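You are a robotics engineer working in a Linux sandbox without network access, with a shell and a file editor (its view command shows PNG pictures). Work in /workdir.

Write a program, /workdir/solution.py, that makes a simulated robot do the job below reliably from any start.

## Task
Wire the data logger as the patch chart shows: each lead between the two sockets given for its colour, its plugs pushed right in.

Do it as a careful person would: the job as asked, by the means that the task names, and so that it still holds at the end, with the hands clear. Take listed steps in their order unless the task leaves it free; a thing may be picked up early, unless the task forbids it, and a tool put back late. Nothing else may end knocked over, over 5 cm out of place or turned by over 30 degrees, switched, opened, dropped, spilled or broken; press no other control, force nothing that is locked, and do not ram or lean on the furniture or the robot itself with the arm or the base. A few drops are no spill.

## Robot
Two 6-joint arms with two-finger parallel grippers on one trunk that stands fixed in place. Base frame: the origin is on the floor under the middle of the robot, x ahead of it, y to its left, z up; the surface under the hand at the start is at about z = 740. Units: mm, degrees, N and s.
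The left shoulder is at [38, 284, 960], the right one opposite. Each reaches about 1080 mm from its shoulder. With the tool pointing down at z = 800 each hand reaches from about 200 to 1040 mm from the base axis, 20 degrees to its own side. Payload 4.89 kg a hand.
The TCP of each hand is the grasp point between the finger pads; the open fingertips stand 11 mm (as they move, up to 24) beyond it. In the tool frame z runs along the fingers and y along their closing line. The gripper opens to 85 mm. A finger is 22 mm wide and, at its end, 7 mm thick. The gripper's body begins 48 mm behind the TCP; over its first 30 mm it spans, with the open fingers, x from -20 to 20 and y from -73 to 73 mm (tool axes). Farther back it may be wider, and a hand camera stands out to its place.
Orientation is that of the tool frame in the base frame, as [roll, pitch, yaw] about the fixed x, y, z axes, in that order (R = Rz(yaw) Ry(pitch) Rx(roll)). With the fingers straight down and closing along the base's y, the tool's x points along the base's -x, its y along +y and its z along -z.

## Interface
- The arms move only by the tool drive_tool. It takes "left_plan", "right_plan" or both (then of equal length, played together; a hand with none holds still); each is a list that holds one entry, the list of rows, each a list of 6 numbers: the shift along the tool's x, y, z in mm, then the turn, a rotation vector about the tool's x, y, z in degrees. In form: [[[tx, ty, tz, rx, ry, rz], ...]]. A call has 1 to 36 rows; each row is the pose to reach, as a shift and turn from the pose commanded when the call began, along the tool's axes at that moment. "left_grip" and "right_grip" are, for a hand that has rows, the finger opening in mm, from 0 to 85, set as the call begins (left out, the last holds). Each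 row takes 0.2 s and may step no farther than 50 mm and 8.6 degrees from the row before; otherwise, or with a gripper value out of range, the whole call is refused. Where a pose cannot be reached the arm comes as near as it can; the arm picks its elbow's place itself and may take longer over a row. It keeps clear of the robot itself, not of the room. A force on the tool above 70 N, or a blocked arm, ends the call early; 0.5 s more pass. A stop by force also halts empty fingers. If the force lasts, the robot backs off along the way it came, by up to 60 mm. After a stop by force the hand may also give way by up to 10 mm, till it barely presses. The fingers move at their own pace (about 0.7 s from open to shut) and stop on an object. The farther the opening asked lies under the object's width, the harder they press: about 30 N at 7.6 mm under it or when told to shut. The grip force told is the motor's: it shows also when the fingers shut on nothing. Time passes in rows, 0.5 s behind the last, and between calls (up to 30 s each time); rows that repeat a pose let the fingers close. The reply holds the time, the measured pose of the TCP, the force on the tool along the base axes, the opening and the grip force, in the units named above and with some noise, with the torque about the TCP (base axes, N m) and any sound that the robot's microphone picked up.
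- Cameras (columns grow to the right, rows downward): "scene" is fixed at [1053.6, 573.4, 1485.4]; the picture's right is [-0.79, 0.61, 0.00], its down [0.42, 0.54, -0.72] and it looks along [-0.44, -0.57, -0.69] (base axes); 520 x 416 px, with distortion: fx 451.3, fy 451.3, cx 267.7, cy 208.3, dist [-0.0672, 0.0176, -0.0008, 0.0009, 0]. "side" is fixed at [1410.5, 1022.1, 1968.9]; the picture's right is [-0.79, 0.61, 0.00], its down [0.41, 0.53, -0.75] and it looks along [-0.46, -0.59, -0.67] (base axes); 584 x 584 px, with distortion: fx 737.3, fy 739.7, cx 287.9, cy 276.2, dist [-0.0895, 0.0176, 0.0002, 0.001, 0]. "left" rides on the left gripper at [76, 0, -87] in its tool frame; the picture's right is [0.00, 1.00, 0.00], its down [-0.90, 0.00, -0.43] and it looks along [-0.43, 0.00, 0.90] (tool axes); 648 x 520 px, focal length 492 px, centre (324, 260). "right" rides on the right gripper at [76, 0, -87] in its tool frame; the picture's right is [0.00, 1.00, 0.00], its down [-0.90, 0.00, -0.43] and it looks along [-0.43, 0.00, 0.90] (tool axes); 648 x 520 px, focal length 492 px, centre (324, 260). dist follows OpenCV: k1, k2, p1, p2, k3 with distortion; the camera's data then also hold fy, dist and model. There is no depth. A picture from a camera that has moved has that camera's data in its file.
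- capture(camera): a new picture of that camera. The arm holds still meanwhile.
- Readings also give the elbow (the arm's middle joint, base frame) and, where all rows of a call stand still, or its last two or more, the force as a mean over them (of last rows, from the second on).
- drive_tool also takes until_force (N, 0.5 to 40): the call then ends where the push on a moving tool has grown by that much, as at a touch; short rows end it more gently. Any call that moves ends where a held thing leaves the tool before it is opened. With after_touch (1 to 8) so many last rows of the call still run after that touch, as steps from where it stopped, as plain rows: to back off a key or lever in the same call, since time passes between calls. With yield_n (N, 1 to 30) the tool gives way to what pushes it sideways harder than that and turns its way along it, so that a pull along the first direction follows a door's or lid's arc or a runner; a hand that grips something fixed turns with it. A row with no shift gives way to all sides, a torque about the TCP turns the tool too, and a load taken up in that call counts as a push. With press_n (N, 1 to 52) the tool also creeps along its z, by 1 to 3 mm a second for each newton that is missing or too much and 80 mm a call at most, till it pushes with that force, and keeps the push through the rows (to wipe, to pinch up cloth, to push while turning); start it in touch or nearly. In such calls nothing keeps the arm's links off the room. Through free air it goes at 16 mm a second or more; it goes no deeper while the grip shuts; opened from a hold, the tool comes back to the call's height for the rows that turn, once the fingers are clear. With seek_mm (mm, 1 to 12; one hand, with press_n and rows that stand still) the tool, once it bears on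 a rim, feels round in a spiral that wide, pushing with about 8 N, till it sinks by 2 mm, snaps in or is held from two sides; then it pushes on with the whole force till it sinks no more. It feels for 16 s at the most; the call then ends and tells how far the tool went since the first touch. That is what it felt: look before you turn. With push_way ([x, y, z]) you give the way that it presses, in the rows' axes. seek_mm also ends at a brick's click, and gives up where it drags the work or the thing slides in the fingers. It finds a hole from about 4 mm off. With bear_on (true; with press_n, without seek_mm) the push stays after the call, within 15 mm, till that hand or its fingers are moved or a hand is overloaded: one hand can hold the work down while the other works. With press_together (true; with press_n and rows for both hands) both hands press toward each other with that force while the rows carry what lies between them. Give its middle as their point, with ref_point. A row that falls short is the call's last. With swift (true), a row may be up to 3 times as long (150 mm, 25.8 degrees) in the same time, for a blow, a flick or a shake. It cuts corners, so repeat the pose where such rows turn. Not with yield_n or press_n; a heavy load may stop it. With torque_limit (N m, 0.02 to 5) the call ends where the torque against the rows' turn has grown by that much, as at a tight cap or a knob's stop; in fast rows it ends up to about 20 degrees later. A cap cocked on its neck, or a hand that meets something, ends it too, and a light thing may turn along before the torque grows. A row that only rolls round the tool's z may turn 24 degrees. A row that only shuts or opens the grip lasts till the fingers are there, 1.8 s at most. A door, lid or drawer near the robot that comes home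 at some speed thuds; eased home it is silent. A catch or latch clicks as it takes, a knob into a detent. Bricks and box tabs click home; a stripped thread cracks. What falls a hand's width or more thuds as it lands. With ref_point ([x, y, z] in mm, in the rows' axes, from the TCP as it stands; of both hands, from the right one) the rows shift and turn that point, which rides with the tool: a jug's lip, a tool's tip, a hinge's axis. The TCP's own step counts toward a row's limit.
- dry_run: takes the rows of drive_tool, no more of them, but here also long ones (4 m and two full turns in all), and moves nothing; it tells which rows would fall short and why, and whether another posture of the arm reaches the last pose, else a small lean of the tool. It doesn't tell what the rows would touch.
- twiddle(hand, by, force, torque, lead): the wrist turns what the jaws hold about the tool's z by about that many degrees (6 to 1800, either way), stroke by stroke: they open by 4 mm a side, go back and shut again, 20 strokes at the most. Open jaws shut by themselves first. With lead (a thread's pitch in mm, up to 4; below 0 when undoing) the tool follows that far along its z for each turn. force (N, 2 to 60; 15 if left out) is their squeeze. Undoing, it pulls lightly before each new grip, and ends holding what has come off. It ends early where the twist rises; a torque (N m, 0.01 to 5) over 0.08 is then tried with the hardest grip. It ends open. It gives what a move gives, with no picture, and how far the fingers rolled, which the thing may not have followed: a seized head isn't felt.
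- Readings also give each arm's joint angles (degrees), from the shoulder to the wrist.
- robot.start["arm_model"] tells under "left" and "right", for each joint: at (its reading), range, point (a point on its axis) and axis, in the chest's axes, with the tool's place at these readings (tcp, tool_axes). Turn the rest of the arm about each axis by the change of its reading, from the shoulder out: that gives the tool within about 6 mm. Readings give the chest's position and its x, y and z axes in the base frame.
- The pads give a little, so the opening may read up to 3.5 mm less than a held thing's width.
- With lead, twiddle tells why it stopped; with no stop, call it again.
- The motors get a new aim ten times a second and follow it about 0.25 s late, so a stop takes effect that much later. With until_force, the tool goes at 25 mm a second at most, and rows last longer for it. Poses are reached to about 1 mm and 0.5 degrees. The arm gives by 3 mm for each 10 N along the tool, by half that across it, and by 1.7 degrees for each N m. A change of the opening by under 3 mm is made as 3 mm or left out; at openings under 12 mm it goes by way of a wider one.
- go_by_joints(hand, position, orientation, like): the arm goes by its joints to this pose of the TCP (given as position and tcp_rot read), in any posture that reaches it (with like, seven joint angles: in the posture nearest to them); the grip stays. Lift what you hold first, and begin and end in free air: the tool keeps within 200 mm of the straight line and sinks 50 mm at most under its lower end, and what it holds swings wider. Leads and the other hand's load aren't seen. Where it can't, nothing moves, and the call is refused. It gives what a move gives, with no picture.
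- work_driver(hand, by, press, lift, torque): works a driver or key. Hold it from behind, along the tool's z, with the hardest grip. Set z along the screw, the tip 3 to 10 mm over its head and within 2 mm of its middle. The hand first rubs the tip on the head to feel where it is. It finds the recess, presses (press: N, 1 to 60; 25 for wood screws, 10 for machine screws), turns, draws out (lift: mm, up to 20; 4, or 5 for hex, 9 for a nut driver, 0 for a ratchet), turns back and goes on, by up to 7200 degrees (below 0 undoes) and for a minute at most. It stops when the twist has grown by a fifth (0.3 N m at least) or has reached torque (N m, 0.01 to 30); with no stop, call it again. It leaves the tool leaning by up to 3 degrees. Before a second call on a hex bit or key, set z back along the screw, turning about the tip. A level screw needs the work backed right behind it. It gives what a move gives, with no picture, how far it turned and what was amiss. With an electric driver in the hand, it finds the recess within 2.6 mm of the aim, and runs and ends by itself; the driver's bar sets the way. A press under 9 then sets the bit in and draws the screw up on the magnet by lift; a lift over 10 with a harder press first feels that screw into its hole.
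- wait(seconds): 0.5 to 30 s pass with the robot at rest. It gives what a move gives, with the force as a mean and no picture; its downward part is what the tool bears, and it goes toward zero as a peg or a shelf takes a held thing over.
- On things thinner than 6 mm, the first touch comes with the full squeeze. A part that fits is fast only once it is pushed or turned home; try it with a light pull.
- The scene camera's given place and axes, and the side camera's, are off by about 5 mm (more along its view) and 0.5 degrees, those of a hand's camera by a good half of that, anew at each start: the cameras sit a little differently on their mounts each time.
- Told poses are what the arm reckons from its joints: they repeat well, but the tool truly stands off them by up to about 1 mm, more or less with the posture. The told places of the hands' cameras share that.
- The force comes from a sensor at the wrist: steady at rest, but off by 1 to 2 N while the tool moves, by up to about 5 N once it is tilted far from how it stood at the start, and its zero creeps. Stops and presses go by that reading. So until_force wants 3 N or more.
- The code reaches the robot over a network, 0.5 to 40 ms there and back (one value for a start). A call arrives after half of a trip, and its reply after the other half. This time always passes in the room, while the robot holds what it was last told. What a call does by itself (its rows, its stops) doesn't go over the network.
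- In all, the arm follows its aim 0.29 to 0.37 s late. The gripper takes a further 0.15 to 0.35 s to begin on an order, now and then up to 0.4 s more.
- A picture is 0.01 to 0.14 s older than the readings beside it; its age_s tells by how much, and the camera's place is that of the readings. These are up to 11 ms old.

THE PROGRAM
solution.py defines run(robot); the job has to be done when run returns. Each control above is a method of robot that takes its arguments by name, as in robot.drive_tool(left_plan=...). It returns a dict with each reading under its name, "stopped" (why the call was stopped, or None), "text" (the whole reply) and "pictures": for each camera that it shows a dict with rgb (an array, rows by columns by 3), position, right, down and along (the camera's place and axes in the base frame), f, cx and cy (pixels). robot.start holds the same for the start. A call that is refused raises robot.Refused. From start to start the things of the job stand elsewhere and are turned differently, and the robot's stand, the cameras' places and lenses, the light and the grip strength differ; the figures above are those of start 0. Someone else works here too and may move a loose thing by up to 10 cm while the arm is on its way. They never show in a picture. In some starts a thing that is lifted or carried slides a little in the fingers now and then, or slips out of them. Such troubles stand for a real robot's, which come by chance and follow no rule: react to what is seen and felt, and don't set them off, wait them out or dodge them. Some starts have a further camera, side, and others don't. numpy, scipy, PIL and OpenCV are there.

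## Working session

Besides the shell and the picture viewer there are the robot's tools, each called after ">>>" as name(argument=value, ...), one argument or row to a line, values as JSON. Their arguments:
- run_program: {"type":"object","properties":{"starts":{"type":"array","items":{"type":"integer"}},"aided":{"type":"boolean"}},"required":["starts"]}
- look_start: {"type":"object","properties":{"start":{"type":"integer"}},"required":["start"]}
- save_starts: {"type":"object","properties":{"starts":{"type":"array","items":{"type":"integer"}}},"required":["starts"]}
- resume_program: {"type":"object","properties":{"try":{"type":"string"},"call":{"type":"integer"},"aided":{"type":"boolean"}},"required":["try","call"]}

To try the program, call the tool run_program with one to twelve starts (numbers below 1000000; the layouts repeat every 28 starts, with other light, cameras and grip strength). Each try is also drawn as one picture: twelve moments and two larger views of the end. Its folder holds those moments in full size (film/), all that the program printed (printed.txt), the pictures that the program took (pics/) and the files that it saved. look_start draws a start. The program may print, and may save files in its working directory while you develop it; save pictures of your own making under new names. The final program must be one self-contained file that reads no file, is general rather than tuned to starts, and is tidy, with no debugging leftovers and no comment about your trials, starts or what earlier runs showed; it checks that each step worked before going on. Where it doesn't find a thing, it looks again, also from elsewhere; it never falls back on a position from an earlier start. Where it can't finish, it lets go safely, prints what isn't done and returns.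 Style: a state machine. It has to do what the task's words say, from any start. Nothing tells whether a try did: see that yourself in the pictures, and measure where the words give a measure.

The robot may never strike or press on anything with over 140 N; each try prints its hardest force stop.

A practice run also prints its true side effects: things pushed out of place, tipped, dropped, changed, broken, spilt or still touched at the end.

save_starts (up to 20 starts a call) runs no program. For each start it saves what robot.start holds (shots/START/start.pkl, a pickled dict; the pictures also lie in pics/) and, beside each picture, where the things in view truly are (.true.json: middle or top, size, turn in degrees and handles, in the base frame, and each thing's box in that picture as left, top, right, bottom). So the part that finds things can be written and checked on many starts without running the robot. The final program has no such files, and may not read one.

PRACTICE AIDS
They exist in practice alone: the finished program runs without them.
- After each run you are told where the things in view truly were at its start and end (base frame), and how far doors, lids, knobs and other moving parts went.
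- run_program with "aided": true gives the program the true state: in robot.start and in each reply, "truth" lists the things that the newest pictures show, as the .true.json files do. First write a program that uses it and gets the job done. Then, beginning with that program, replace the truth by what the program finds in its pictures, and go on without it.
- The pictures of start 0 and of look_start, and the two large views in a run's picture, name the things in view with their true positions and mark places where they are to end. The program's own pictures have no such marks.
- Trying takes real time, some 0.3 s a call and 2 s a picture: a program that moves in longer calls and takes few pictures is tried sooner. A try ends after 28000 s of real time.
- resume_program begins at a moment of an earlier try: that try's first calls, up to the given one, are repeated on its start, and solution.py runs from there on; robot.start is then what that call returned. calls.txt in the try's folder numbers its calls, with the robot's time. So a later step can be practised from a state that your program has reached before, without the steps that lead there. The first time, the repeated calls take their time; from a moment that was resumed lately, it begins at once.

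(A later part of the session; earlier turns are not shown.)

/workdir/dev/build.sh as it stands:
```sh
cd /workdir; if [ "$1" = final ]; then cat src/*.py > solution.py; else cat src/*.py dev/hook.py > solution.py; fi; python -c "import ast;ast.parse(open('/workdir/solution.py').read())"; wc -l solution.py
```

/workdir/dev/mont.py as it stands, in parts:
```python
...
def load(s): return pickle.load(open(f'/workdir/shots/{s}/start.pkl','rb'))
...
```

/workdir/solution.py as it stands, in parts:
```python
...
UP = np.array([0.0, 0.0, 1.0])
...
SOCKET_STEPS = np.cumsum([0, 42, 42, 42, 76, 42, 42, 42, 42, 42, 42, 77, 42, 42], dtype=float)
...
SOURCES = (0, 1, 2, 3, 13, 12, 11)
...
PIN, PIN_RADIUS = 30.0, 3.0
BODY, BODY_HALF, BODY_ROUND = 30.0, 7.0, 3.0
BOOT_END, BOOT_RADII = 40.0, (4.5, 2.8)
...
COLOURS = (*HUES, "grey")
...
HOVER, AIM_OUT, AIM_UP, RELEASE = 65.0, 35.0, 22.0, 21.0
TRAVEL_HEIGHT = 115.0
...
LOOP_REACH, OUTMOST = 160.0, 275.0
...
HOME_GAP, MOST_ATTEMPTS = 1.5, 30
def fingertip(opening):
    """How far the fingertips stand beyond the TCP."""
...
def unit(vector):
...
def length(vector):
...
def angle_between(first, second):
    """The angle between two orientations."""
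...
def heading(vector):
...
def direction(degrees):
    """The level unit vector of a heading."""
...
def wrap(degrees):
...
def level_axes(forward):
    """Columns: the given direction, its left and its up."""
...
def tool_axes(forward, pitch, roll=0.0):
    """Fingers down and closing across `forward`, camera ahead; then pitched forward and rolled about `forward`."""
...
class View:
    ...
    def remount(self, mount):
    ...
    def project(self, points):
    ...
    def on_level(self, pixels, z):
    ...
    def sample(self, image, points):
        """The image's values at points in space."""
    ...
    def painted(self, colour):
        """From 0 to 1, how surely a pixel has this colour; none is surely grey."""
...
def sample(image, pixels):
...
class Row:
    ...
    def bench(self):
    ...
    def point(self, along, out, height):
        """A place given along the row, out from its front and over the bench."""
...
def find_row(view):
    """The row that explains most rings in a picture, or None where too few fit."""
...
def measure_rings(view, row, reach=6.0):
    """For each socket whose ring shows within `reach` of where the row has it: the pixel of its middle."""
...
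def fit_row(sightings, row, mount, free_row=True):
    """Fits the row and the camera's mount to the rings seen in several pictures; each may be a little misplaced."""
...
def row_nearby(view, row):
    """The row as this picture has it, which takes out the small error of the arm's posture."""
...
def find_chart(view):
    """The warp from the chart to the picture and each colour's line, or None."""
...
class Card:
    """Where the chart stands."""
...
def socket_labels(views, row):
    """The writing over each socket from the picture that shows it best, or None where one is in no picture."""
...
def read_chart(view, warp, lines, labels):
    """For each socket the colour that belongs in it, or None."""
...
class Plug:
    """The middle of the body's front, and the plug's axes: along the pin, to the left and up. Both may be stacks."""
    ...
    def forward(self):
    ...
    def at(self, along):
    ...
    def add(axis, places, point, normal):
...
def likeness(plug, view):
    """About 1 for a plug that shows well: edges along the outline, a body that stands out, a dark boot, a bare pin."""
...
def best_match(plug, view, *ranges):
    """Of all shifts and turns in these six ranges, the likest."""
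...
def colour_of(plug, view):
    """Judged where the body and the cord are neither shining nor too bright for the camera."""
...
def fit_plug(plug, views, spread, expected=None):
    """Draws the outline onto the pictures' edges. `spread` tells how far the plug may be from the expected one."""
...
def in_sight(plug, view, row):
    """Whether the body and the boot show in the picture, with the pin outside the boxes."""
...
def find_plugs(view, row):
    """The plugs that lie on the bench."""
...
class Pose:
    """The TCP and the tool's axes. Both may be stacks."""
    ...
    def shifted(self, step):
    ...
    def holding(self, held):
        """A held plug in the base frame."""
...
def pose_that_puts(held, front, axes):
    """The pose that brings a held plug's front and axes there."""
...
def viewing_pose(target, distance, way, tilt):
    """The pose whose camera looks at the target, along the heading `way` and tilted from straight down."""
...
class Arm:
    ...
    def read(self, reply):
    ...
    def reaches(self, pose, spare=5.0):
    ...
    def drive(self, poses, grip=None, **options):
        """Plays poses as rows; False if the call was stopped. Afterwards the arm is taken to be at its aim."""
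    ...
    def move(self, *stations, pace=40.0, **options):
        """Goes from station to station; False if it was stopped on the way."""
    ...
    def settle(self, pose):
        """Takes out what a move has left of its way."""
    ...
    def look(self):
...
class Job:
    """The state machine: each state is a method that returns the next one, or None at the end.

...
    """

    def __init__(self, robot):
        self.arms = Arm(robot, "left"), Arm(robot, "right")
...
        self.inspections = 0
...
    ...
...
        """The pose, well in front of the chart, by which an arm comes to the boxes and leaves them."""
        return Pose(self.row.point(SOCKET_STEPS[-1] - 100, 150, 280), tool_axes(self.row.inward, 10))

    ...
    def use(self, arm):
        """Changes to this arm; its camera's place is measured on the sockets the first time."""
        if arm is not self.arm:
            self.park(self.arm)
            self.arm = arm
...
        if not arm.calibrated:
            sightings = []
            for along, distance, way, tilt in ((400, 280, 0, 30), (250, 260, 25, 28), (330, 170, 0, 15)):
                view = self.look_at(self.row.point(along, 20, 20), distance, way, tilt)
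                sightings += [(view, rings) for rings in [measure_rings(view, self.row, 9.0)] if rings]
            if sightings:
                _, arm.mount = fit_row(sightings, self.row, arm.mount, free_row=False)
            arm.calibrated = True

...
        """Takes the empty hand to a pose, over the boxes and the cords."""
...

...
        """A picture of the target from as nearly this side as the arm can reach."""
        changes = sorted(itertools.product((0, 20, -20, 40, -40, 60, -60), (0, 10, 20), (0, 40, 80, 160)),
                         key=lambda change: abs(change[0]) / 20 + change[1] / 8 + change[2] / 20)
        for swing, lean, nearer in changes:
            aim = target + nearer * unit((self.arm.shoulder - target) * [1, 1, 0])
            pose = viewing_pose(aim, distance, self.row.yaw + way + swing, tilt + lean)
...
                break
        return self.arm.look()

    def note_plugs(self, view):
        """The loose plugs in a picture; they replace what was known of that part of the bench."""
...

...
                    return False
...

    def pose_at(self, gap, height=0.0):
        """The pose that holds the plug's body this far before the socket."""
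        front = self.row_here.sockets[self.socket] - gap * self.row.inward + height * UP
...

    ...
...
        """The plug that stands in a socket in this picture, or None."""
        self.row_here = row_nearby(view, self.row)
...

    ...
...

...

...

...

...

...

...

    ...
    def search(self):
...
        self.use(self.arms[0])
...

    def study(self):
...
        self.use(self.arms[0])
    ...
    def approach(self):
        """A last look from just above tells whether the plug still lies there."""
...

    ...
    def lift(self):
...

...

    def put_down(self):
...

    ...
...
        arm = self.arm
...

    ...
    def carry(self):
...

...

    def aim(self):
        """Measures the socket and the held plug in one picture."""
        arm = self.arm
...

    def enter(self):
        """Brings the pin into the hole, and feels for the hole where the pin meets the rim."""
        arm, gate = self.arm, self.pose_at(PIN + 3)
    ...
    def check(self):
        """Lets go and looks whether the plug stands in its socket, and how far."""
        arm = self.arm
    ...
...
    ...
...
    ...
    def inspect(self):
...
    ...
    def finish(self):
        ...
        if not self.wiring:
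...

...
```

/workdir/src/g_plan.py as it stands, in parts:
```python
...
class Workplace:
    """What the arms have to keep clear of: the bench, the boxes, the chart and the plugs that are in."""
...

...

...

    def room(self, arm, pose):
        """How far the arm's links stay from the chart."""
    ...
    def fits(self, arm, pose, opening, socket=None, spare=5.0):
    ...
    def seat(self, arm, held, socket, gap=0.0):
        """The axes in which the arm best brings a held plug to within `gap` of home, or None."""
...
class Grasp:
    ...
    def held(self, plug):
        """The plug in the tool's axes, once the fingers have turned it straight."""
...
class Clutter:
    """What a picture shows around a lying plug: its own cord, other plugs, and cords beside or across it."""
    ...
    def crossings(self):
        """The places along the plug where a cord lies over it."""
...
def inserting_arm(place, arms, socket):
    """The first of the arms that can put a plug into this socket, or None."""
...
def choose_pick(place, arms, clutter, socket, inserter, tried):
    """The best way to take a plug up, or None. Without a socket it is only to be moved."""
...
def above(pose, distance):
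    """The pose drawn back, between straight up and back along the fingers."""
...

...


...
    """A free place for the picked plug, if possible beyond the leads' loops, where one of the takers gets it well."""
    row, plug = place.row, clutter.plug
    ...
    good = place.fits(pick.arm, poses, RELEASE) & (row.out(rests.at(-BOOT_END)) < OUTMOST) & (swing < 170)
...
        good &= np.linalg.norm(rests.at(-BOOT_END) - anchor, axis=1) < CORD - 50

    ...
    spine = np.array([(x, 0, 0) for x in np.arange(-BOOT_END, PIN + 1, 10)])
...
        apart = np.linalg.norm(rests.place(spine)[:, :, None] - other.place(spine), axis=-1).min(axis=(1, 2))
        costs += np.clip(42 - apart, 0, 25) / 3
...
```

View /workdir/view/a.png

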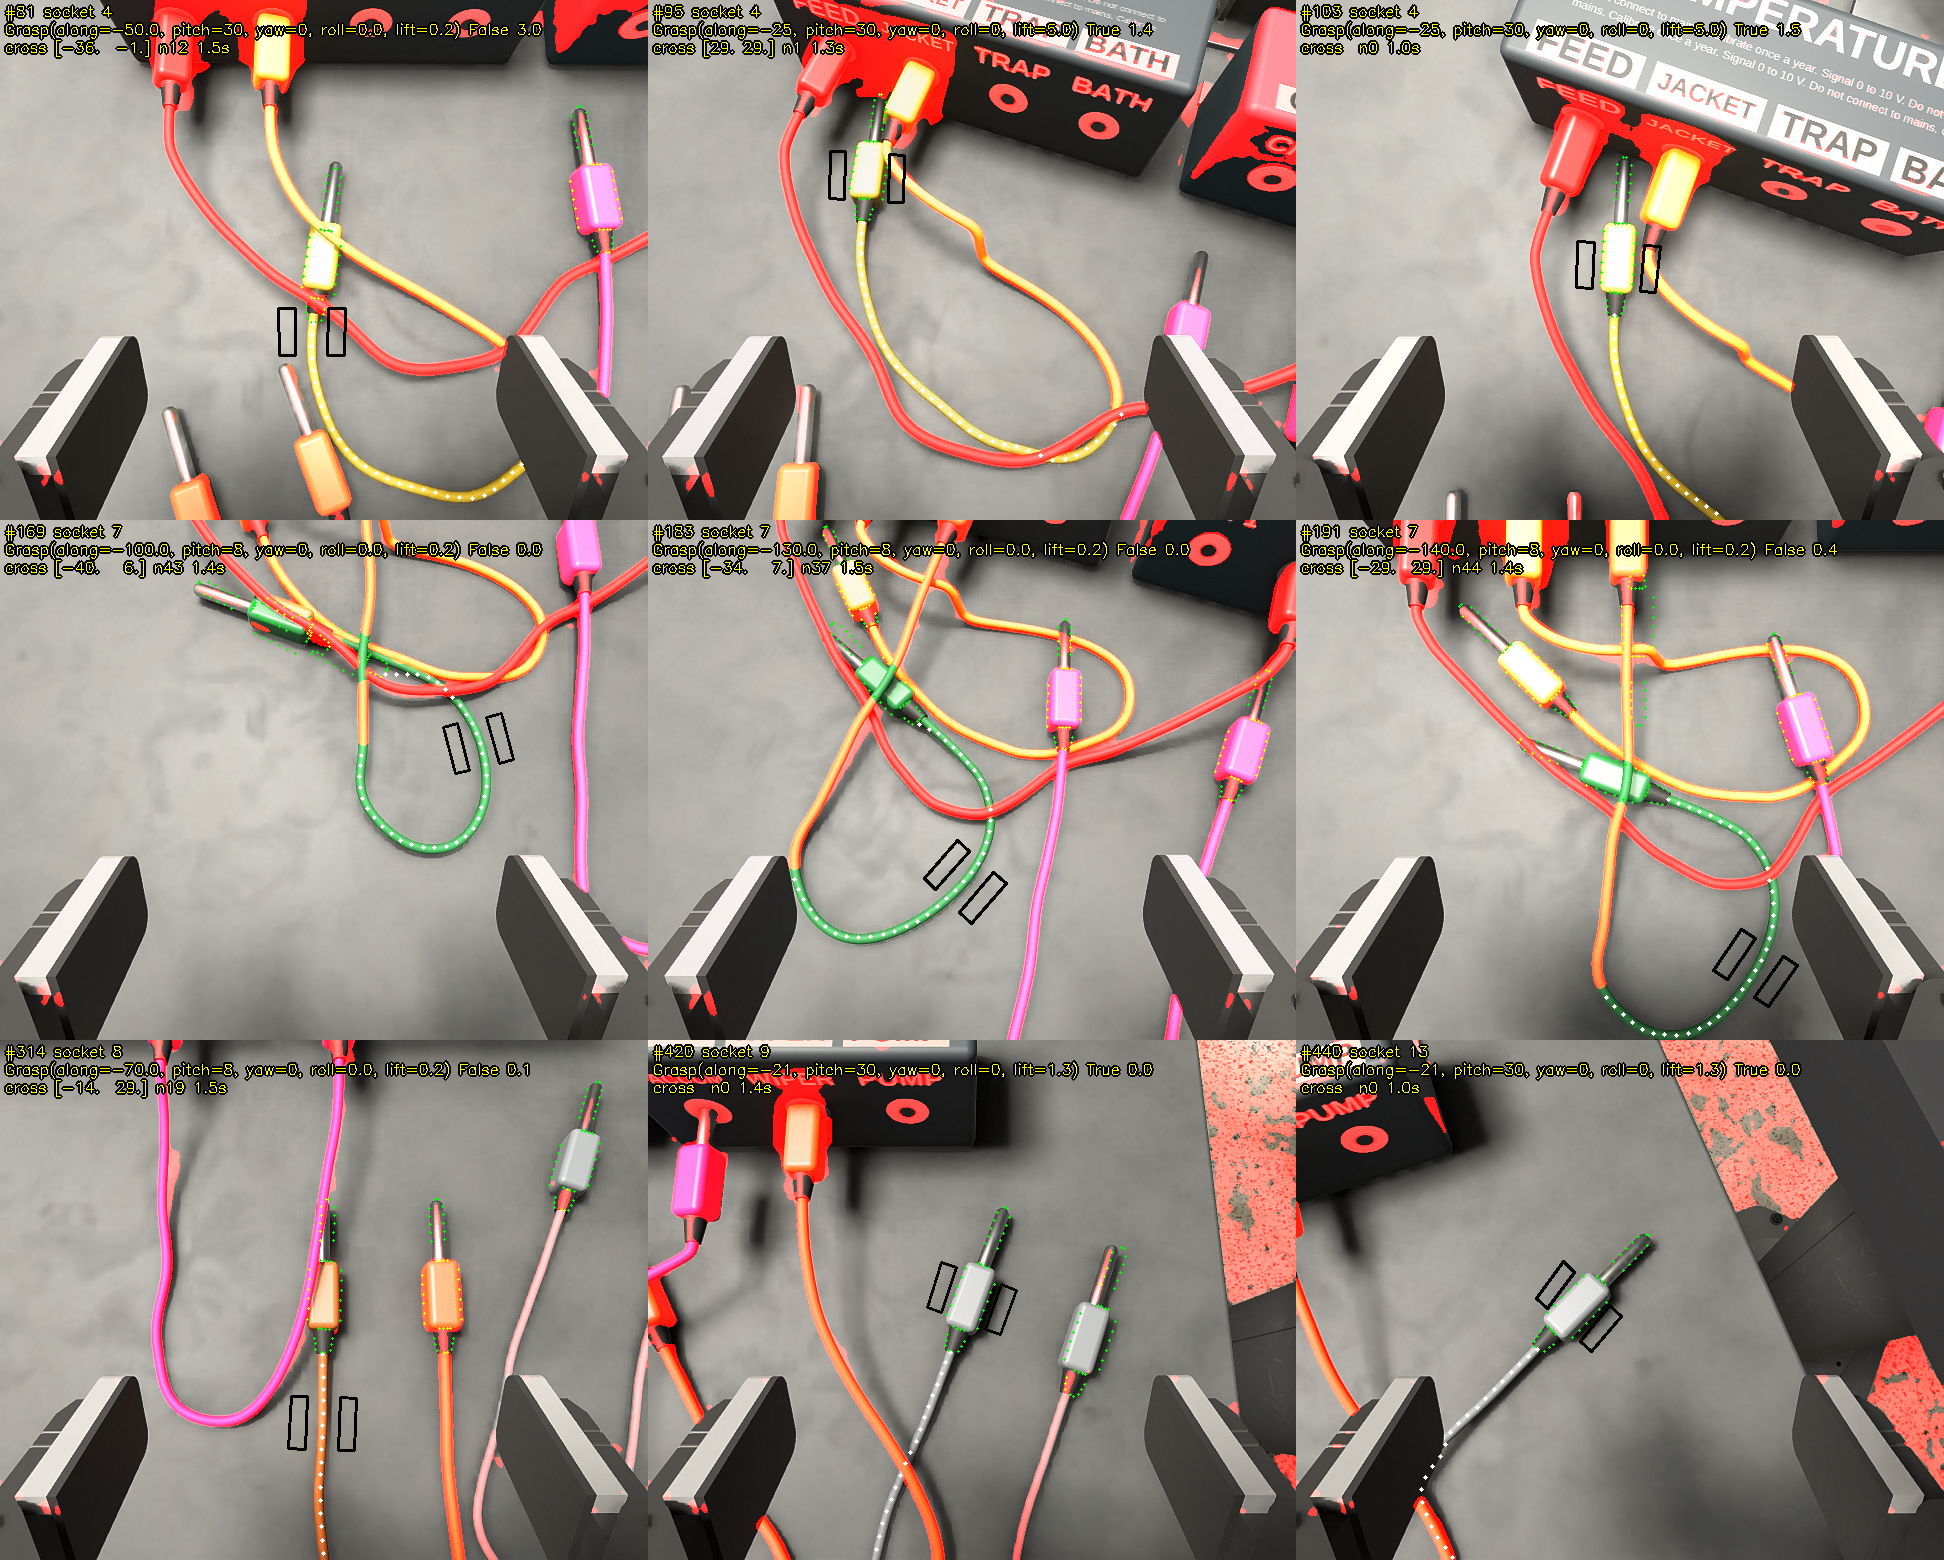

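```bash
cd /workdir && python - <<'E'
p='src/g_plan.py';s=open(p).read()
s=s.replace('''    def room(self, arm, pose):''','''    def standing(self, gap=0.0):
        """The plugs that are in, drawn out by `gap`."""
        return [Plug(self.row.sockets[socket] - gap * self.row.inward, level_axes(self.row.inward))
                for socket in self.seated]

    def lying(self, view):
        """The loose plugs in a picture."""
        middles = [view.on_level(view.project(plug.at(-BODY / 2)), self.row.bench + BODY_HALF)
                   for plug in self.standing()]
        return [plug for plug in find_plugs(view, self.row)
                if all(length(plug.at(-BODY / 2) - middle) > 14 for middle in middles)]

    def room(self, arm, pose):''')
open(p,'w').write(s)
E
cat > src/h_job.py <<'E'


# ---------------------------------------------------------------- the job

class Job:
    """The state machine: each state is a method that returns the next one, or None at the end.

    A finished lead's loop would bury the loose plugs in front of its sockets, so these are first laid farther out.
    """

    def __init__(self, robot):
        self.arms = Arm(robot, "left"), Arm(robot, "right")
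        self.arm, self.place, self.sightings, self.wiring = self.arms[0], None, [], {}
        self.loose, self.tried, self.loose_fits = [], [], set()
        self.attempts, self.searches, self.moves_aside, self.pushes = Counter(), Counter(), Counter(), Counter()
        self.inspections = 0
        self.plug = self.socket = self.aside = self.clutter = self.pick = self.rest = None
        self.held = self.seat = self.row_here = self.trail = None

    @property
    def row(self):
        return self.place.row

    def sockets_of(self, colour):
        return sorted(socket for socket in self.wiring if self.wiring[socket] == colour)

    def empty_sockets(self, colour):
        return [socket for socket in self.sockets_of(colour) if socket not in self.place.seated]

    def loose_plugs(self, colour):
        return [plug for plug in self.loose if plug.colour == colour]

    # ------------------------------------------------------------ moving and looking

    def raised(self, pose, height):
        return pose.shifted(UP * max(self.row.bench + height - pose.position[2], 0.0))

    def doorstep(self):
        """The pose, well in front of the chart, by which an arm comes to the boxes and leaves them."""
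        return Pose(self.row.point(SOCKET_STEPS[-1] - 100, 150, 280), tool_axes(self.row.inward, 10))

    def park(self, arm):
        rest = Pose(np.array([300.0, 330.0 * arm.side, 1250.0]), tool_axes([-1, 0, 0], 0))
        if self.place:
            arm.move(self.raised(arm.pose, TRAVEL_HEIGHT), self.doorstep(), rest)
        else:
            arm.move(arm.pose.shifted((rest.position - arm.pose.position) * UP), rest)

    def use(self, arm):
        """Changes to this arm; its camera's place is measured on the sockets the first time."""
        if arm is not self.arm:
            self.park(self.arm)
            self.arm = arm
            arm.move(self.doorstep())
        if not arm.calibrated:
            sightings = []
            for along, distance, way, tilt in ((400, 280, 0, 30), (250, 260, 25, 28), (330, 170, 0, 15)):
                view = self.look_at(self.row.point(along, 20, 20), distance, way, tilt)
                sightings += [(view, rings) for rings in [measure_rings(view, self.row, 9.0)] if rings]
            if sightings:
                _, arm.mount = fit_row(sightings, self.row, arm.mount, free_row=False)
            arm.calibrated = True

    def travel(self, pose, opening):
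        """Takes the empty hand to a pose, over the boxes and the cords."""
        stations = self.raised(self.arm.pose, TRAVEL_HEIGHT), self.raised(pose, TRAVEL_HEIGHT), pose
        return self.arm.move(*stations, grip=opening)

    def look_at(self, target, distance, way, tilt):
        """A picture of the target from as nearly this side as the arm can reach."""
        changes = sorted(itertools.product((0, 20, -20, 40, -40, 60, -60), (0, 10, 20), (0, 40, 80, 160)),
                         key=lambda change: abs(change[0]) / 20 + change[1] / 8 + change[2] / 20)
        for swing, lean, nearer in changes:
            aim = target + nearer * unit((self.arm.shoulder - target) * [1, 1, 0])
            pose = viewing_pose(aim, distance, self.row.yaw + way + swing, tilt + lean)
            if self.place.fits(self.arm, pose, 85):
                self.travel(pose, 85)
                break
        return self.arm.look()

    def note_plugs(self, view):
        """The loose plugs in a picture; they replace what was known of that part of the bench."""
        plugs = self.place.lying(view)
        known = plugs + [old for old in self.loose if not in_sight(old, view, self.row)
                         and all(length(old.at(-BODY / 2) - new.at(-BODY / 2)) > 15 for new in plugs)]
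        self.loose = [plug for colour in COLOURS
                      for plug in [plug for plug in known if plug.colour == colour][:len(self.empty_sockets(colour))]]
        return plugs

    def guarded(self, *stations, pace=10.0, force=14.0):
        """Moves with a plug in the hand; False if its cord caught on something or the plug was lost."""
        for index, station in enumerate(stations):
            while not self.arm.move(station, pace=pace, until_force=force):
                if "left the tool" not in self.arm.stopped or self.arm.width < 1.0:
                    return False
        return True

    def pose_at(self, gap, height=0.0):
        """The pose that holds the plug's body this far before the socket."""
        front = self.row_here.sockets[self.socket] - gap * self.row.inward + height * UP
        return pose_that_puts(self.held, front, self.seat)

    def gap(self):
        return self.row_here.out(self.arm.pose.holding(self.held).front)

    def plug_in(self, view, socket):
        """The plug that stands in a socket in this picture, or None."""
        self.row_here = row_nearby(view, self.row)
        home = Plug(self.row_here.sockets[socket], level_axes(self.row.inward), self.wiring[socket])
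        plug = best_match(home, view, -np.arange(-1.0, PIN - 4), (-1.5, 0, 1.5), [0], (-30, -15, 0, 15, 30), [0], [0])
        plug = fit_plug(plug, [view], (2, 1, 0.3, 5, 1, 1))
        return plug if likeness(plug, view) > 0.4 and colour_of(plug, view) == plug.colour else None

    # ------------------------------------------------------------ states: getting to know the bench

    def find_boxes(self):
        self.park(self.arms[1])
        for x, y, way, pitch in ((680, 380, -90, 78), (680, 250, -90, 70), (520, 380, -70, 78), (680, 450, -105, 84)):
            self.arm.move(Pose(np.array([x, y, 1060.0]), tool_axes(direction(way), pitch)), grip=85)
            view = self.arm.look()
            row = find_row(view)
            if row and len(measure_rings(view, row, 9.0)) > 5:
                self.place = Workplace(row)
                self.refine_row(view)
                return self.read_wiring
        return self.finish

    def refine_row(self, view):
        rings = measure_rings(view, self.row, 9.0)
        if rings:
            self.sightings.append((view, rings))
            self.place.row, self.arm.mount = fit_row(self.sightings, self.row, self.arm.mount)

    def read_wiring(self):
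        for along, distance, way in ((310, 620, 0), (310, 520, 10), (420, 600, -10), (200, 600, 20)):
            chart_view = self.look_at(self.row.point(along, -170, 110), distance, way, 54)
            self.refine_row(chart_view)
            chart = find_chart(chart_view)
            if chart is None:
                continue
            views = []
            for place, reach, side, tilt in (((80, 40, 10), 280, 35, 28), ((310, 40, 10), 270, 0, 30),
                                             ((540, 40, 10), 280, -35, 28), ((330, 10, 20), 180, 0, 15)):
                views.append(self.look_at(self.row.point(*place), reach, side + way, tilt))
                self.refine_row(views[-1])
            for view in (chart_view, *views):
                view.remount(self.arm.mount)
            self.arm.calibrated, self.place.card = True, Card(chart_view, chart[0])
            labels = socket_labels(views, self.row)
            self.wiring = labels and read_chart(chart_view, *chart, labels) or {}
            if self.wiring:
                for view in views[:3]:
                    self.note_plugs(view)
                return self.choose
        return self.finish

    # ------------------------------------------------------------ states: choosing the next plug

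    def open_leads(self):
        """The far sources come first, since the hand has to lean over their neighbours; a stubborn lead waits."""
        leads = [self.wiring[source] for source in SOURCES if self.empty_sockets(self.wiring[source])]
        return sorted((lead for lead in leads if self.attempts[lead] < MOST_ATTEMPTS),
                      key=lambda lead: self.attempts[lead] // 12)

    def pairs(self, lead):
        """Plugs with their sockets: the cord stays untwisted, and first goes the plug that won't pass over its mate."""
        plugs = sorted(self.loose_plugs(lead), key=lambda plug: self.row.along(plug.at(-BOOT_END)))
        sockets = self.empty_sockets(lead)

        def cost(pair):
            trip = SOCKET_STEPS[pair[1]] - self.row.along(pair[0].at(-BOOT_END))
            return abs(trip) + 1000 * ((trip if pair[1] == sockets[0] else -trip) > 15)

        if len(plugs) < len(sockets):
            return sorted(itertools.product(plugs, sockets), key=cost)[:1]
        return sorted(zip(plugs, sockets), key=cost)

    def in_the_way(self, lead):
        """Plugs of other leads that this lead's cord would come to lie on, with their sockets."""
        span = [*SOCKET_STEPS[self.sockets_of(lead)], *(self.row.along(plug.front) for plug in self.loose_plugs(lead))]
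        pairs = [pair for other in self.open_leads() if other != lead and self.moves_aside[other] < 7
                 for pair in self.pairs(other)]
        ends = np.array([(PIN, 0, 0), (-BOOT_END, 0, 0)])
        return sorted((pair for pair in pairs if self.row.out(pair[0].place(ends)).min() < LOOP_REACH
                       and min(span) - 20 < self.row.along(pair[0].at(-BODY / 2)) < max(span) + 20),
                      key=lambda pair: self.row.along(pair[0].front))

    def unseen(self):
        """The leads with a loose plug whose place isn't known, as long as it is worth looking for it."""
        leads = self.open_leads()
        return [lead for lead in leads if len(self.loose_plugs(lead)) < len(self.empty_sockets(lead))
                and (self.searches[lead] < 3 or lead == leads[0] and not self.loose_plugs(lead))]

    def next_errand(self):
        """The plug to take next, its socket, and whether it is only to be laid aside; or None."""
        lead = self.open_leads()[0]
        errands = [(*pair, True) for pair in self.in_the_way(lead)] + [(*pair, False) for pair in self.pairs(lead)]
        return errands[0] if errands else None

    def choose(self):
        if not self.open_leads():
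            return self.inspect
        if self.unseen():
            return self.search
        self.plug, self.socket, self.aside = self.next_errand()
        (self.moves_aside if self.aside else self.attempts)[self.plug.colour] += 1
        return self.study

    def search(self):
        """Looks over the bench for a lead's plugs, from its sockets outward, each time from another side."""
        self.use(self.arms[0])
        lead = self.unseen()[0]
        way, tilt = ((0, 10), (25, 22), (-25, 5), (-45, 22))[self.searches[lead] % 4]
        self.searches[lead] += 1
        known = [self.row.along(plug.front) for plug in self.loose_plugs(lead)]
        middle = np.mean(known or SOCKET_STEPS[self.sockets_of(lead)])
        for aside, out in ((0, 160), (-190, 160), (190, 160), (0, 60), (-380, 160), (380, 160), (0, 270)):
            if -130 < middle + aside < SOCKET_STEPS[-1] + 160:
                self.note_plugs(self.look_at(self.row.point(middle + aside, out, 0), 290, way, tilt))
            if len(self.loose_plugs(lead)) == len(self.empty_sockets(lead)):
                return self.choose
        self.attempts[lead] += 4 * (lead == self.open_leads()[0])
        return self.choose

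    def study(self):
        """Looks closely at the plug and what lies around it, and decides how to take it and where to."""
        self.use(self.arms[0])
        colour, middle = self.plug.colour, self.plug.at(-BODY / 2)
        tried = [grasp for place, grasp in self.tried if length(place - middle) < 10]
        way, tilt = ((0, 5), (25, 12), (-25, 0))[(len(tried) + self.searches[colour]) % 3]
        view = self.look_at(self.plug.at(-BOOT_END), 230, way, tilt)
        plugs = self.note_plugs(view)
        errand = self.open_leads() and not self.unseen() and self.next_errand()
        if not errand or not any(errand[0] is plug for plug in plugs) or length(errand[0].front - middle) > 75:
            return self.choose
        self.plug, self.socket, self.aside = errand

        others = [plug for plug in self.loose + plugs if plug is not self.plug]
        self.clutter = Clutter(view, self.plug, others + self.place.standing() + self.place.standing(20.0))
        inserter = inserting_arm(self.place, self.arms, self.socket)
        socket = None if self.aside or inserter is None else self.socket
        self.pick = choose_pick(self.place, self.arms, self.clutter, socket, inserter, tried)
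        if self.pick is None or (inserter is None and not self.aside):
            return self.choose

        self.rest = self.pick.plug
        if not self.pick.direct:
            view = self.look_at(self.row.point(self.row.along(self.plug.front), 175, 0), 300, 0, 0)
            seated = [self.row.sockets[socket] - BOOT_END * self.row.inward
                      for socket in self.sockets_of(self.plug.colour) if socket in self.place.seated]
            takers = [arm for arm in (inserter, self.arms[0]) if arm]
            self.rest = choose_rest(self.place, self.pick, takers, Clutter(view, self.plug, others), seated)
            if self.rest is None:
                self.tried.append((middle, self.pick.grasp))
                return self.choose
        self.use(self.pick.arm)
        return self.approach

    # ------------------------------------------------------------ states: picking a plug up and laying it down

    def approach(self):
        """A last look from just above tells whether the plug still lies there."""
        pick = self.pick
        self.tried.append((self.plug.at(-BODY / 2), pick.grasp))
        self.travel(above(pick.pose, HOVER), pick.grasp.opening)
        if pick.grasp.on_cord:
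            return self.grip
        view = self.arm.look()
        plug = best_match(pick.plug, view, np.arange(-6, 7, 2), np.arange(-4.5, 5, 1.5), [0], [0], (0, 6), (-5, 0, 5))
        pick.plug = fit_plug(plug, [view], (3, 3, 0.5, 0.1, 2, 6))
        if likeness(pick.plug, view) < 0.42 or colour_of(pick.plug, view) != plug.colour:
            return self.choose
        return self.grip

    def grip(self):
        arm, pick, grasp = self.arm, self.pick, self.pick.grasp
        level = Plug(pick.plug.front * [1, 1, 0] + (self.row.bench + BODY_HALF) * UP,
                     level_axes(pick.plug.forward * [1, 1, 0]), pick.plug.colour)
        pose = grasp.pose(level)
        arm.move(above(pose, 40))
        landed = arm.move(pose, pace=5, until_force=6)
        if arm.pose.position[2] - pose.position[2] > 4:
            return self.let_go
        if not landed:
            arm.move(arm.pose.shifted(0.4 * UP))
        arm.grip(0)
        narrowest, widest = (12.5, 19.0) if grasp.on_body else (1.8, 9.5)
        if not narrowest < arm.width < widest:
            return self.let_go
        self.held = arm.pose.held(pose.holding(grasp.held(level)))
        if grasp.on_body:
            view, expected = arm.look(), arm.pose.holding(self.held)
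            plug = best_match(expected, view, np.arange(-5, 5.1), (-1, 0, 1), [0], [0], (0, 6), (-2, 0, 2))
            plug = fit_plug(plug, [view], (3, 1.5, 0.8, 0.1, 2.5, 2), expected)
            if cord_between_fingers(plug, view, grasp) or (pick.direct and arm.width > 15.2):
                return self.let_go
            self.held = arm.pose.held(plug)
        self.loose = [plug for plug in self.loose if plug is not self.plug]
        return self.lift

    def lift(self):
        """Draws the plug out from under the cords that lie on it, then raises it."""
        arm, pick = self.arm, self.pick
        ahead = self.clutter.crossings[self.clutter.crossings > pick.grasp.along]
        pose = arm.pose.shifted(1.5 * UP)
        if len(ahead):
            room = OUTMOST + 40 - self.row.out(self.plug.at(-BOOT_END))
            pose = pose.shifted(-min(PIN + 12 - ahead.min(), max(room, 0.0)) * pick.plug.forward)
        if not self.guarded(pose, pose.shifted(30 * UP)):
            return self.put_down
        return self.carry if pick.direct else self.shift

    def shift(self):
        """Takes the plug over its resting place, so that it comes down backward and lies straight."""
        over = pose_that_puts(self.held, self.rest.front + 35 * UP + 12 * self.rest.forward, self.rest.axes)
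        if self.guarded(over):
            self.guarded(pose_that_puts(self.held, self.rest.front + 6 * UP, self.rest.axes))
        return self.put_down

    def put_down(self):
        """Lowers the plug onto the bench where it is."""
        plug = self.arm.pose.holding(self.held)
        front = plug.front * [1, 1, 0] + (self.row.bench + BODY_HALF + 0.5) * UP
        self.plug = Plug(front, level_axes(plug.forward * [1, 1, 0]), plug.colour)
        self.guarded(self.arm.pose.shifted(front - plug.front), pace=5, force=6)
        self.loose.insert(0, self.plug)
        self.let_go()
        self.note_plugs(self.look_at(self.plug.at(-BODY), 260, 0, 5))
        return self.choose

    def let_go(self):
        if self.arm.width < self.pick.grasp.opening - 2:
            self.arm.grip(self.pick.grasp.opening)
        self.retreat(above(self.arm.pose, HOVER))
        return self.choose

    def retreat(self, *stations):
        """Takes the open hand away; where a cord has caught on it, the hand slips out forward and straight up."""
        arm = self.arm
        for side in (0, 25, -25):
            if arm.move(*stations, pace=8, until_force=10):
                return
            slack = Pose(arm.pose.position - 10 * UP + side * self.row.rightward, tool_axes(self.row.inward, -10))
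            arm.move(slack, pace=8, until_force=14)
            stations = [self.raised(arm.pose, TRAVEL_HEIGHT + 30)]

    # ------------------------------------------------------------ states: putting it in

    def carry(self):
        """Goes inward before it goes along the row, which keeps the cord off the plugs that wait farther out."""
        arm, row = self.arm, self.row
        self.row_here, self.seat = row, self.place.seat(arm, self.held, self.socket)
        self.trail = [arm.pose]
        if self.seat is None:
            return self.take_back
        plug, over = arm.pose.holding(self.held), self.pose_at(PIN + AIM_OUT, 45)
        height = 85.0 if len(self.empty_sockets(plug.colour)) == 1 else 130.0
        inward = pose_that_puts(self.held, row.point(row.along(plug.front), min(row.out(plug.front), 110), height),
                                plug.axes)
        for station in (inward if arm.reaches(inward) else self.raised(arm.pose, 100), over):
            if not self.guarded(station):
                return self.take_back
            self.trail.append(station)
        return self.aim if self.guarded(self.pose_at(PIN + AIM_OUT, AIM_UP)) else self.take_back

    def take_back(self):
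        """Brings the plug back the way it came."""
        if self.arm.width < BODY_HALF:
            return self.let_go
        self.guarded(*reversed(self.trail))
        return self.put_down

    def aim(self):
        """Measures the socket and the held plug in one picture."""
        arm = self.arm
        view, expected = arm.look(), arm.pose.holding(self.held)
        self.row_here = row_nearby(view, self.row)
        plug = best_match(expected, view, np.arange(-8, 8.1), [0], (-4, -2, 0, 2, 4), [0], (-10, 0, 10), [0])
        plug = fit_plug(plug, [view], (3, 1, 1.0, 0.1, 2.5, 1.5), expected)
        if arm.width < BODY_HALF or likeness(plug, view) < 0.35:
            return self.take_back
        self.held = arm.pose.held(plug)
        self.seat = self.place.seat(arm, self.held, self.socket)
        return self.take_back if self.seat is None else self.enter

    def enter(self):
        """Brings the pin into the hole, and feels for the hole where the pin meets the rim."""
        arm, gate = self.arm, self.pose_at(PIN + 3)
        if not arm.move(self.pose_at(PIN + 10, 4), gate, pace=6, until_force=10):
            return self.withdraw
        arm.settle(gate)
        arm.move(self.pose_at(PIN - 16), pace=3, until_force=9)
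        if self.gap() > PIN - 8:
            arm.move(arm.pose.shifted((self.gap() - PIN - 1.5) * self.row.inward))
            arm.drive([arm.aim] * 2, press_n=14, seek_mm=6, push_way=list(self.row.inward @ arm.aim.axes))
        return self.withdraw if self.gap() > PIN - 8 else self.push

    def withdraw(self):
        self.arm.move(self.arm.pose.shifted(min(self.gap() - PIN - 15, 0) * self.row.inward), pace=8)
        return self.take_back

    def push(self):
        for past in (11, 15):
            self.arm.push(self.row.inward, self.gap() + past, 3.2 * past)
            if self.gap() < 1.0:
                break
        return self.check

    def check(self):
        """Lets go and looks whether the plug stands in its socket, and how far."""
        arm = self.arm
        arm.grip(RELEASE)
        self.retreat(arm.pose.shifted(12 * UP - 4 * self.row.inward), arm.pose.shifted(45 * UP - 35 * self.row.inward))
        self.plug = self.plug_in(arm.look(), self.socket) or self.second_look(self.socket)
        if self.plug is None:
            self.place.seated.discard(self.socket)
            return self.choose
        self.place.seated.add(self.socket)
        return self.judge()

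    def second_look(self, socket):
        for way in (0, 30, -30):
            plug = self.plug_in(self.look_at(self.row.sockets[socket] - 20 * self.row.inward, 190, way, 18), socket)
            if plug:
                return plug
        return None

    def judge(self):
        """The next state, now that the plug has been seen in its socket."""
        self.loose_fits.discard(self.socket)
        if self.row_here.out(self.plug.front) < HOME_GAP:
            return self.choose
        self.loose_fits.add(self.socket)
        self.pushes[self.socket] += 1
        return self.reseat if self.pushes[self.socket] < 5 else self.choose

    def reseat(self):
        """Takes a plug that isn't right in by its boot, so that the fingers push on the back of its body."""
        plug = Plug(self.plug.front, level_axes(self.row.inward), self.plug.colour)
        gap = self.row_here.out(plug.front)
        for arm, pitch in itertools.product(self.arms, (30, 20, 40, 10)):
            axes = tool_axes(plug.forward, pitch)
            self.held = Pose(plug.at(-BODY - 2) - UP - axes @ [11, 0, fingertip(RELEASE)], axes).held(plug)
            self.seat = self.place.seat(arm, self.held, self.socket, gap)
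            if self.seat is not None:
                break
        else:
            return self.choose
        self.use(arm)
        pose = self.pose_at(gap)
        self.travel(above(pose, HOVER), RELEASE)
        if not arm.move(pose, pace=5, until_force=8):
            return self.check
        arm.grip(0)
        arm.push(self.row.inward, gap + 16, 50)
        return self.check

    # ------------------------------------------------------------ states: the end

    def inspect(self):
        """Looks at every socket once more; what has come loose meanwhile is done again."""
        self.inspections += 1
        if self.inspections > 5:
            return self.finish
        self.use(self.arms[0])
        for group in np.array_split(np.arange(len(SOCKET_STEPS)), 4):
            view = self.look_at(self.row.sockets[group].mean(axis=0) - 20 * self.row.inward, 220, 0, 18)
            for self.socket in sorted(self.place.seated.intersection(group)):
                self.plug = self.plug_in(view, self.socket)
                if self.plug is None or self.row_here.out(self.plug.front) > HOME_GAP:
                    self.plug = self.second_look(self.socket)
                if self.plug is None:
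                    self.place.seated.discard(self.socket)
                    return self.choose
                if self.judge() == self.reseat:
                    return self.reseat
        return self.finish

    def finish(self):
        self.park(self.arm)
        if not self.wiring:
            print("Not done: the boxes or the chart could not be made out, so no lead is plugged in.")
        for socket, colour in sorted(self.wiring.items()):
            if socket not in self.place.seated:
                print(f"Not done: socket {socket + 1} from the left lacks its {colour} plug.")
            elif socket in self.loose_fits:
                print(f"Not done: the {colour} plug in socket {socket + 1} from the left isn't right in.")


def run(robot):
    job = Job(robot)
    state = job.find_boxes
    while state:
        state = state()
E
python - <<'E'
p='/workdir/src/g_plan.py';s=open(p).read()
s=s.replace('''def choose_rest(place, pick, takers, clutter, loose, anchor):
    """A free place for the picked plug, if possible beyond the leads' loops, where one of the takers gets it well."""''','''def cord_between_fingers(plug, view, grasp):
    """Whether another lead's cord lies on the part of the plug that the fingers hold."""
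    top = plug.place(np.array([(x, y, BODY_HALF) for x in np.arange(-12, 13) + grasp.along for y in np.arange(-5, 6)]))
    return np.mean(view.sample(view.vivid - view.painted(plug.colour), top) > 0.8) > 0.12


def choose_rest(place, pick, takers, clutter, anchors):
    """A free place for the picked plug, if possible beyond the leads' loops, where one of the takers gets it well."""''')
s=s.replace("    if anchor is not None:\n","    for anchor in anchors:\n").replace("    for other in loose:\n","    for other in clutter.others:\n")
open(p,'w').write(s)
E
cat > dev/hook.py <<'E'


# ---- development hook
import pickle, time as _time
np.set_printoptions(precision=1, suppress=True, linewidth=200)
_LOG = open("log.txt", "w"); _SNAP = []; _G = dict(truth=None, t=0, n=0)
def _log(*a): print(*a, file=_LOG, flush=True)
_KNOWN = ("time", "left_", "right_", "chest", "left joints", "right joints")
class _Spy:
    def __init__(s, r): s._r = r; s.start = r.start; s.Refused = r.Refused
    def __getattr__(s, name):
        f = getattr(s._r, name)
        def g(**k):
            o = f(**k); _G["n"] += 1
            if name == "capture":
                _G["truth"] = o.get("truth"); _log(f"   #{_G['n']} capture")
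            else:
                _G["t"] = o["time"]; h = "left" if "left_plan" in k else "right"
                extra = [l[:150].replace("the force on the tool changed by as much as was asked", "TOUCH").split("; the commanded")[0] for l in o["text"].splitlines() if not l.startswith(_KNOWN) and not l.startswith("truth")]
                _log(f"   #{_G['n']} t{o['time']} {h[0]} rows{len(k.get(h+'_plan',[[]])[0])}", {a: b for a, b in k.items() if "plan" not in a and a != "push_way"} or "", o[h + "_position"], "f", o.get(h + "_mean force", o[h + "_wrist_force"]), "w", o[h + "_gripper_width"], o[h + "_gripper_force"], *extra)
            return o
        return g
_move = Arm.move
def _checked_move(self, *st, **k):
    ok = _move(self, *st, **k)
    e, a = length(self.pose.position - st[-1].position), angle_between(self.pose.axes, st[-1].axes)
    if ok and (e > 3 or a > 2): _log(f"      SHORT by {e:.1f} mm {a:.1f} deg")
    return ok
Arm.move = _checked_move
def _true(plug):
    T = _G["truth"]
    if not T or plug is None: return ""
    T = T["things"] if isinstance(T, dict) else T
    T = [t for t in T if t["name"] == f"{plug.colour} plug"]
    if not T: return ""
    t = min(T, key=lambda t: length(np.array(t["centre"]) - plug.at(-5)))
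    e = (plug.at(-5) - np.array(t["centre"])) @ level_axes(plug.forward)
    return f"ERR {e} yaw {wrap(heading(plug.forward) - t['yaw'] - 90):.1f} tilt est {np.degrees(np.arcsin(plug.forward[2])):.1f} true {90 - t['tilt']} at {t['centre']}"
def _p(p): return p and (p.front, p.axes, p.colour)
def _w(j, p): return f"{p.colour}({j.row.along(p.front):.0f},{j.row.out(p.front):.0f},{wrap(heading(p.forward) - j.row.yaw):.0f})"
def run(robot):
    job = Job(_Spy(robot)); state = job.find_boxes; t0 = _time.time(); trace = []; picks = 0
    while state:
        name = state.__name__; c0 = _time.process_time()
        _log(f"[{name}] t={_G['t']}")
        state = state()
        j = job
        if name == "read_wiring" and j.wiring: _log(j.row, j.arm.mount, "".join(j.wiring[i][0] for i in sorted(j.wiring)))
        if name in ("read_wiring", "search", "put_down") and j.wiring: _log("   loose", *[_w(j, p) for p in j.loose])
        if name == "choose":
            if state == j.study: _log("=== socket", j.socket, j.plug.colour, "aside" if j.aside else "seat"); trace.append(f"\n#{_G['n']} {j.socket}{'~' if j.aside else ''} {_w(j, j.plug)}:")
        else: trace.append(name[:4])
        if name == "study" and state == j.approach:
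            g = j.pick.grasp; picks += 1
            _log("  ", j.arm.name, g, "direct", j.pick.direct, "crossings", j.clutter.crossings, _w(j, j.plug), "rest", _w(j, j.rest), _true(j.plug))
            trace.append(f"{j.arm.name[0]}({g.along:.0f},{g.pitch},{g.yaw},{g.roll:.0f},{g.lift}){'' if j.pick.direct else '>' + _w(j, j.rest)[len(j.plug.colour):]}")
        if name == "approach": _log("  ", j.pick.plug.front, _true(j.pick.plug))
        if name == "grip": trace.append(f"{j.arm.width}")
        if name in ("grip", "aim") and j.held is not None and state in (j.lift, j.enter): _log("   held", j.held.front, j.held.forward * 57.3, _true(j.arm.pose.holding(j.held)), "rowshift", j.row_here and j.row_here.first - j.row.first)
        if name in ("enter", "push"): _log(f"   gap {j.gap():.1f}")
        if name == "check" and j.plug: _log(f"   seen gap {j.row_here.out(j.plug.front):.1f}", _true(j.plug), j.row_here.first - j.row.first); trace.append(f"{j.row_here.out(j.plug.front):.1f}")
        _SNAP.append(dict(state=name, n=_G["n"], socket=j.socket, arm=j.arm.name, mount=j.arm.mount, width=j.arm.width, pose=(j.arm.pose.position, j.arm.pose.axes), row=j.place and (j.row.first, j.row.yaw), row_here=j.row_here and j.row_here.first,
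                          plug=_p(j.plug), held=_p(j.held), pick=j.pick and _p(j.pick.plug), rest=_p(j.rest), loose=[_p(p) for p in j.loose], truth=_G["truth"], seated=j.place and set(j.place.seated)))
        pickle.dump(_SNAP, open("snap.pkl", "wb")); open("trace.txt", "w").write(" ".join(trace) + "\n")
        if _G["t"] > 3600 and state == j.choose: state = j.finish
    print("seated", job.place and len(job.place.seated), "picks", picks, "sim", _G["t"], "real", round(_time.time() - t0))
E
sh dev/build.sh; cat > dev/fake.py <<'E'
# replays a run's first pictures through the program to catch plain coding errors
import sys,pickle,os,numpy as np
os.chdir('/tmp');exec(open('/workdir/solution.py').read())
s=int(sys.argv[1]);pics=pickle.load(open(f'/workdir/runs/008_start{s}/pics.pkl','rb'))[0]
class Rb:
    Refused=Exception
    def __init__(z):
        z.start=pickle.load(open(f'/workdir/shots/{s}/start.pkl','rb'));z.o={k:v for k,v in z.start.items() if k!='pictures'};z.k=0
    def drive_tool(z,**k):
        h='left' if 'left_plan' in k else 'right';rows=np.array(k[h+'_plan'][0]);assert 1<=len(rows)<=36
        d=np.diff(np.vstack([np.zeros(6),rows]),axis=0);assert np.linalg.norm(d[:,:3],axis=1).max()<=50
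        Rs=Rotation.from_rotvec(np.vstack([np.zeros(3),rows[:,3:]]),degrees=True);assert np.degrees((Rs[:-1].inv()*Rs[1:]).magnitude()).max()<=8.6
        R=Rotation.from_euler('xyz',z.o[h+'_tcp_rot'],degrees=True)
        z.o[h+'_position']=list(np.array(z.o[h+'_position'])+R.apply(rows[-1,:3]));z.o[h+'_tcp_rot']=list((R*Rs[-1]).as_euler('xyz',degrees=True))
        if h+'_grip' in k: z.o[h+'_gripper_width']=k[h+'_grip'] or 14.
        z.o['time']+=0.2*len(rows)+.5
        return dict(z.o,stopped=None,text='')
    def capture(z,camera):
        z.k+=1
        if z.k>int(sys.argv[2]): raise SystemExit(open('/tmp/trace.txt').read())
        return dict(pictures={camera:pics[z.k-1] if z.k<=6 else pics[2]})
run(Rb())
E
python dev/fake.py 3 22 2>&1 | tail -20
```

```text
1694 solution.py
find read sear sear
```

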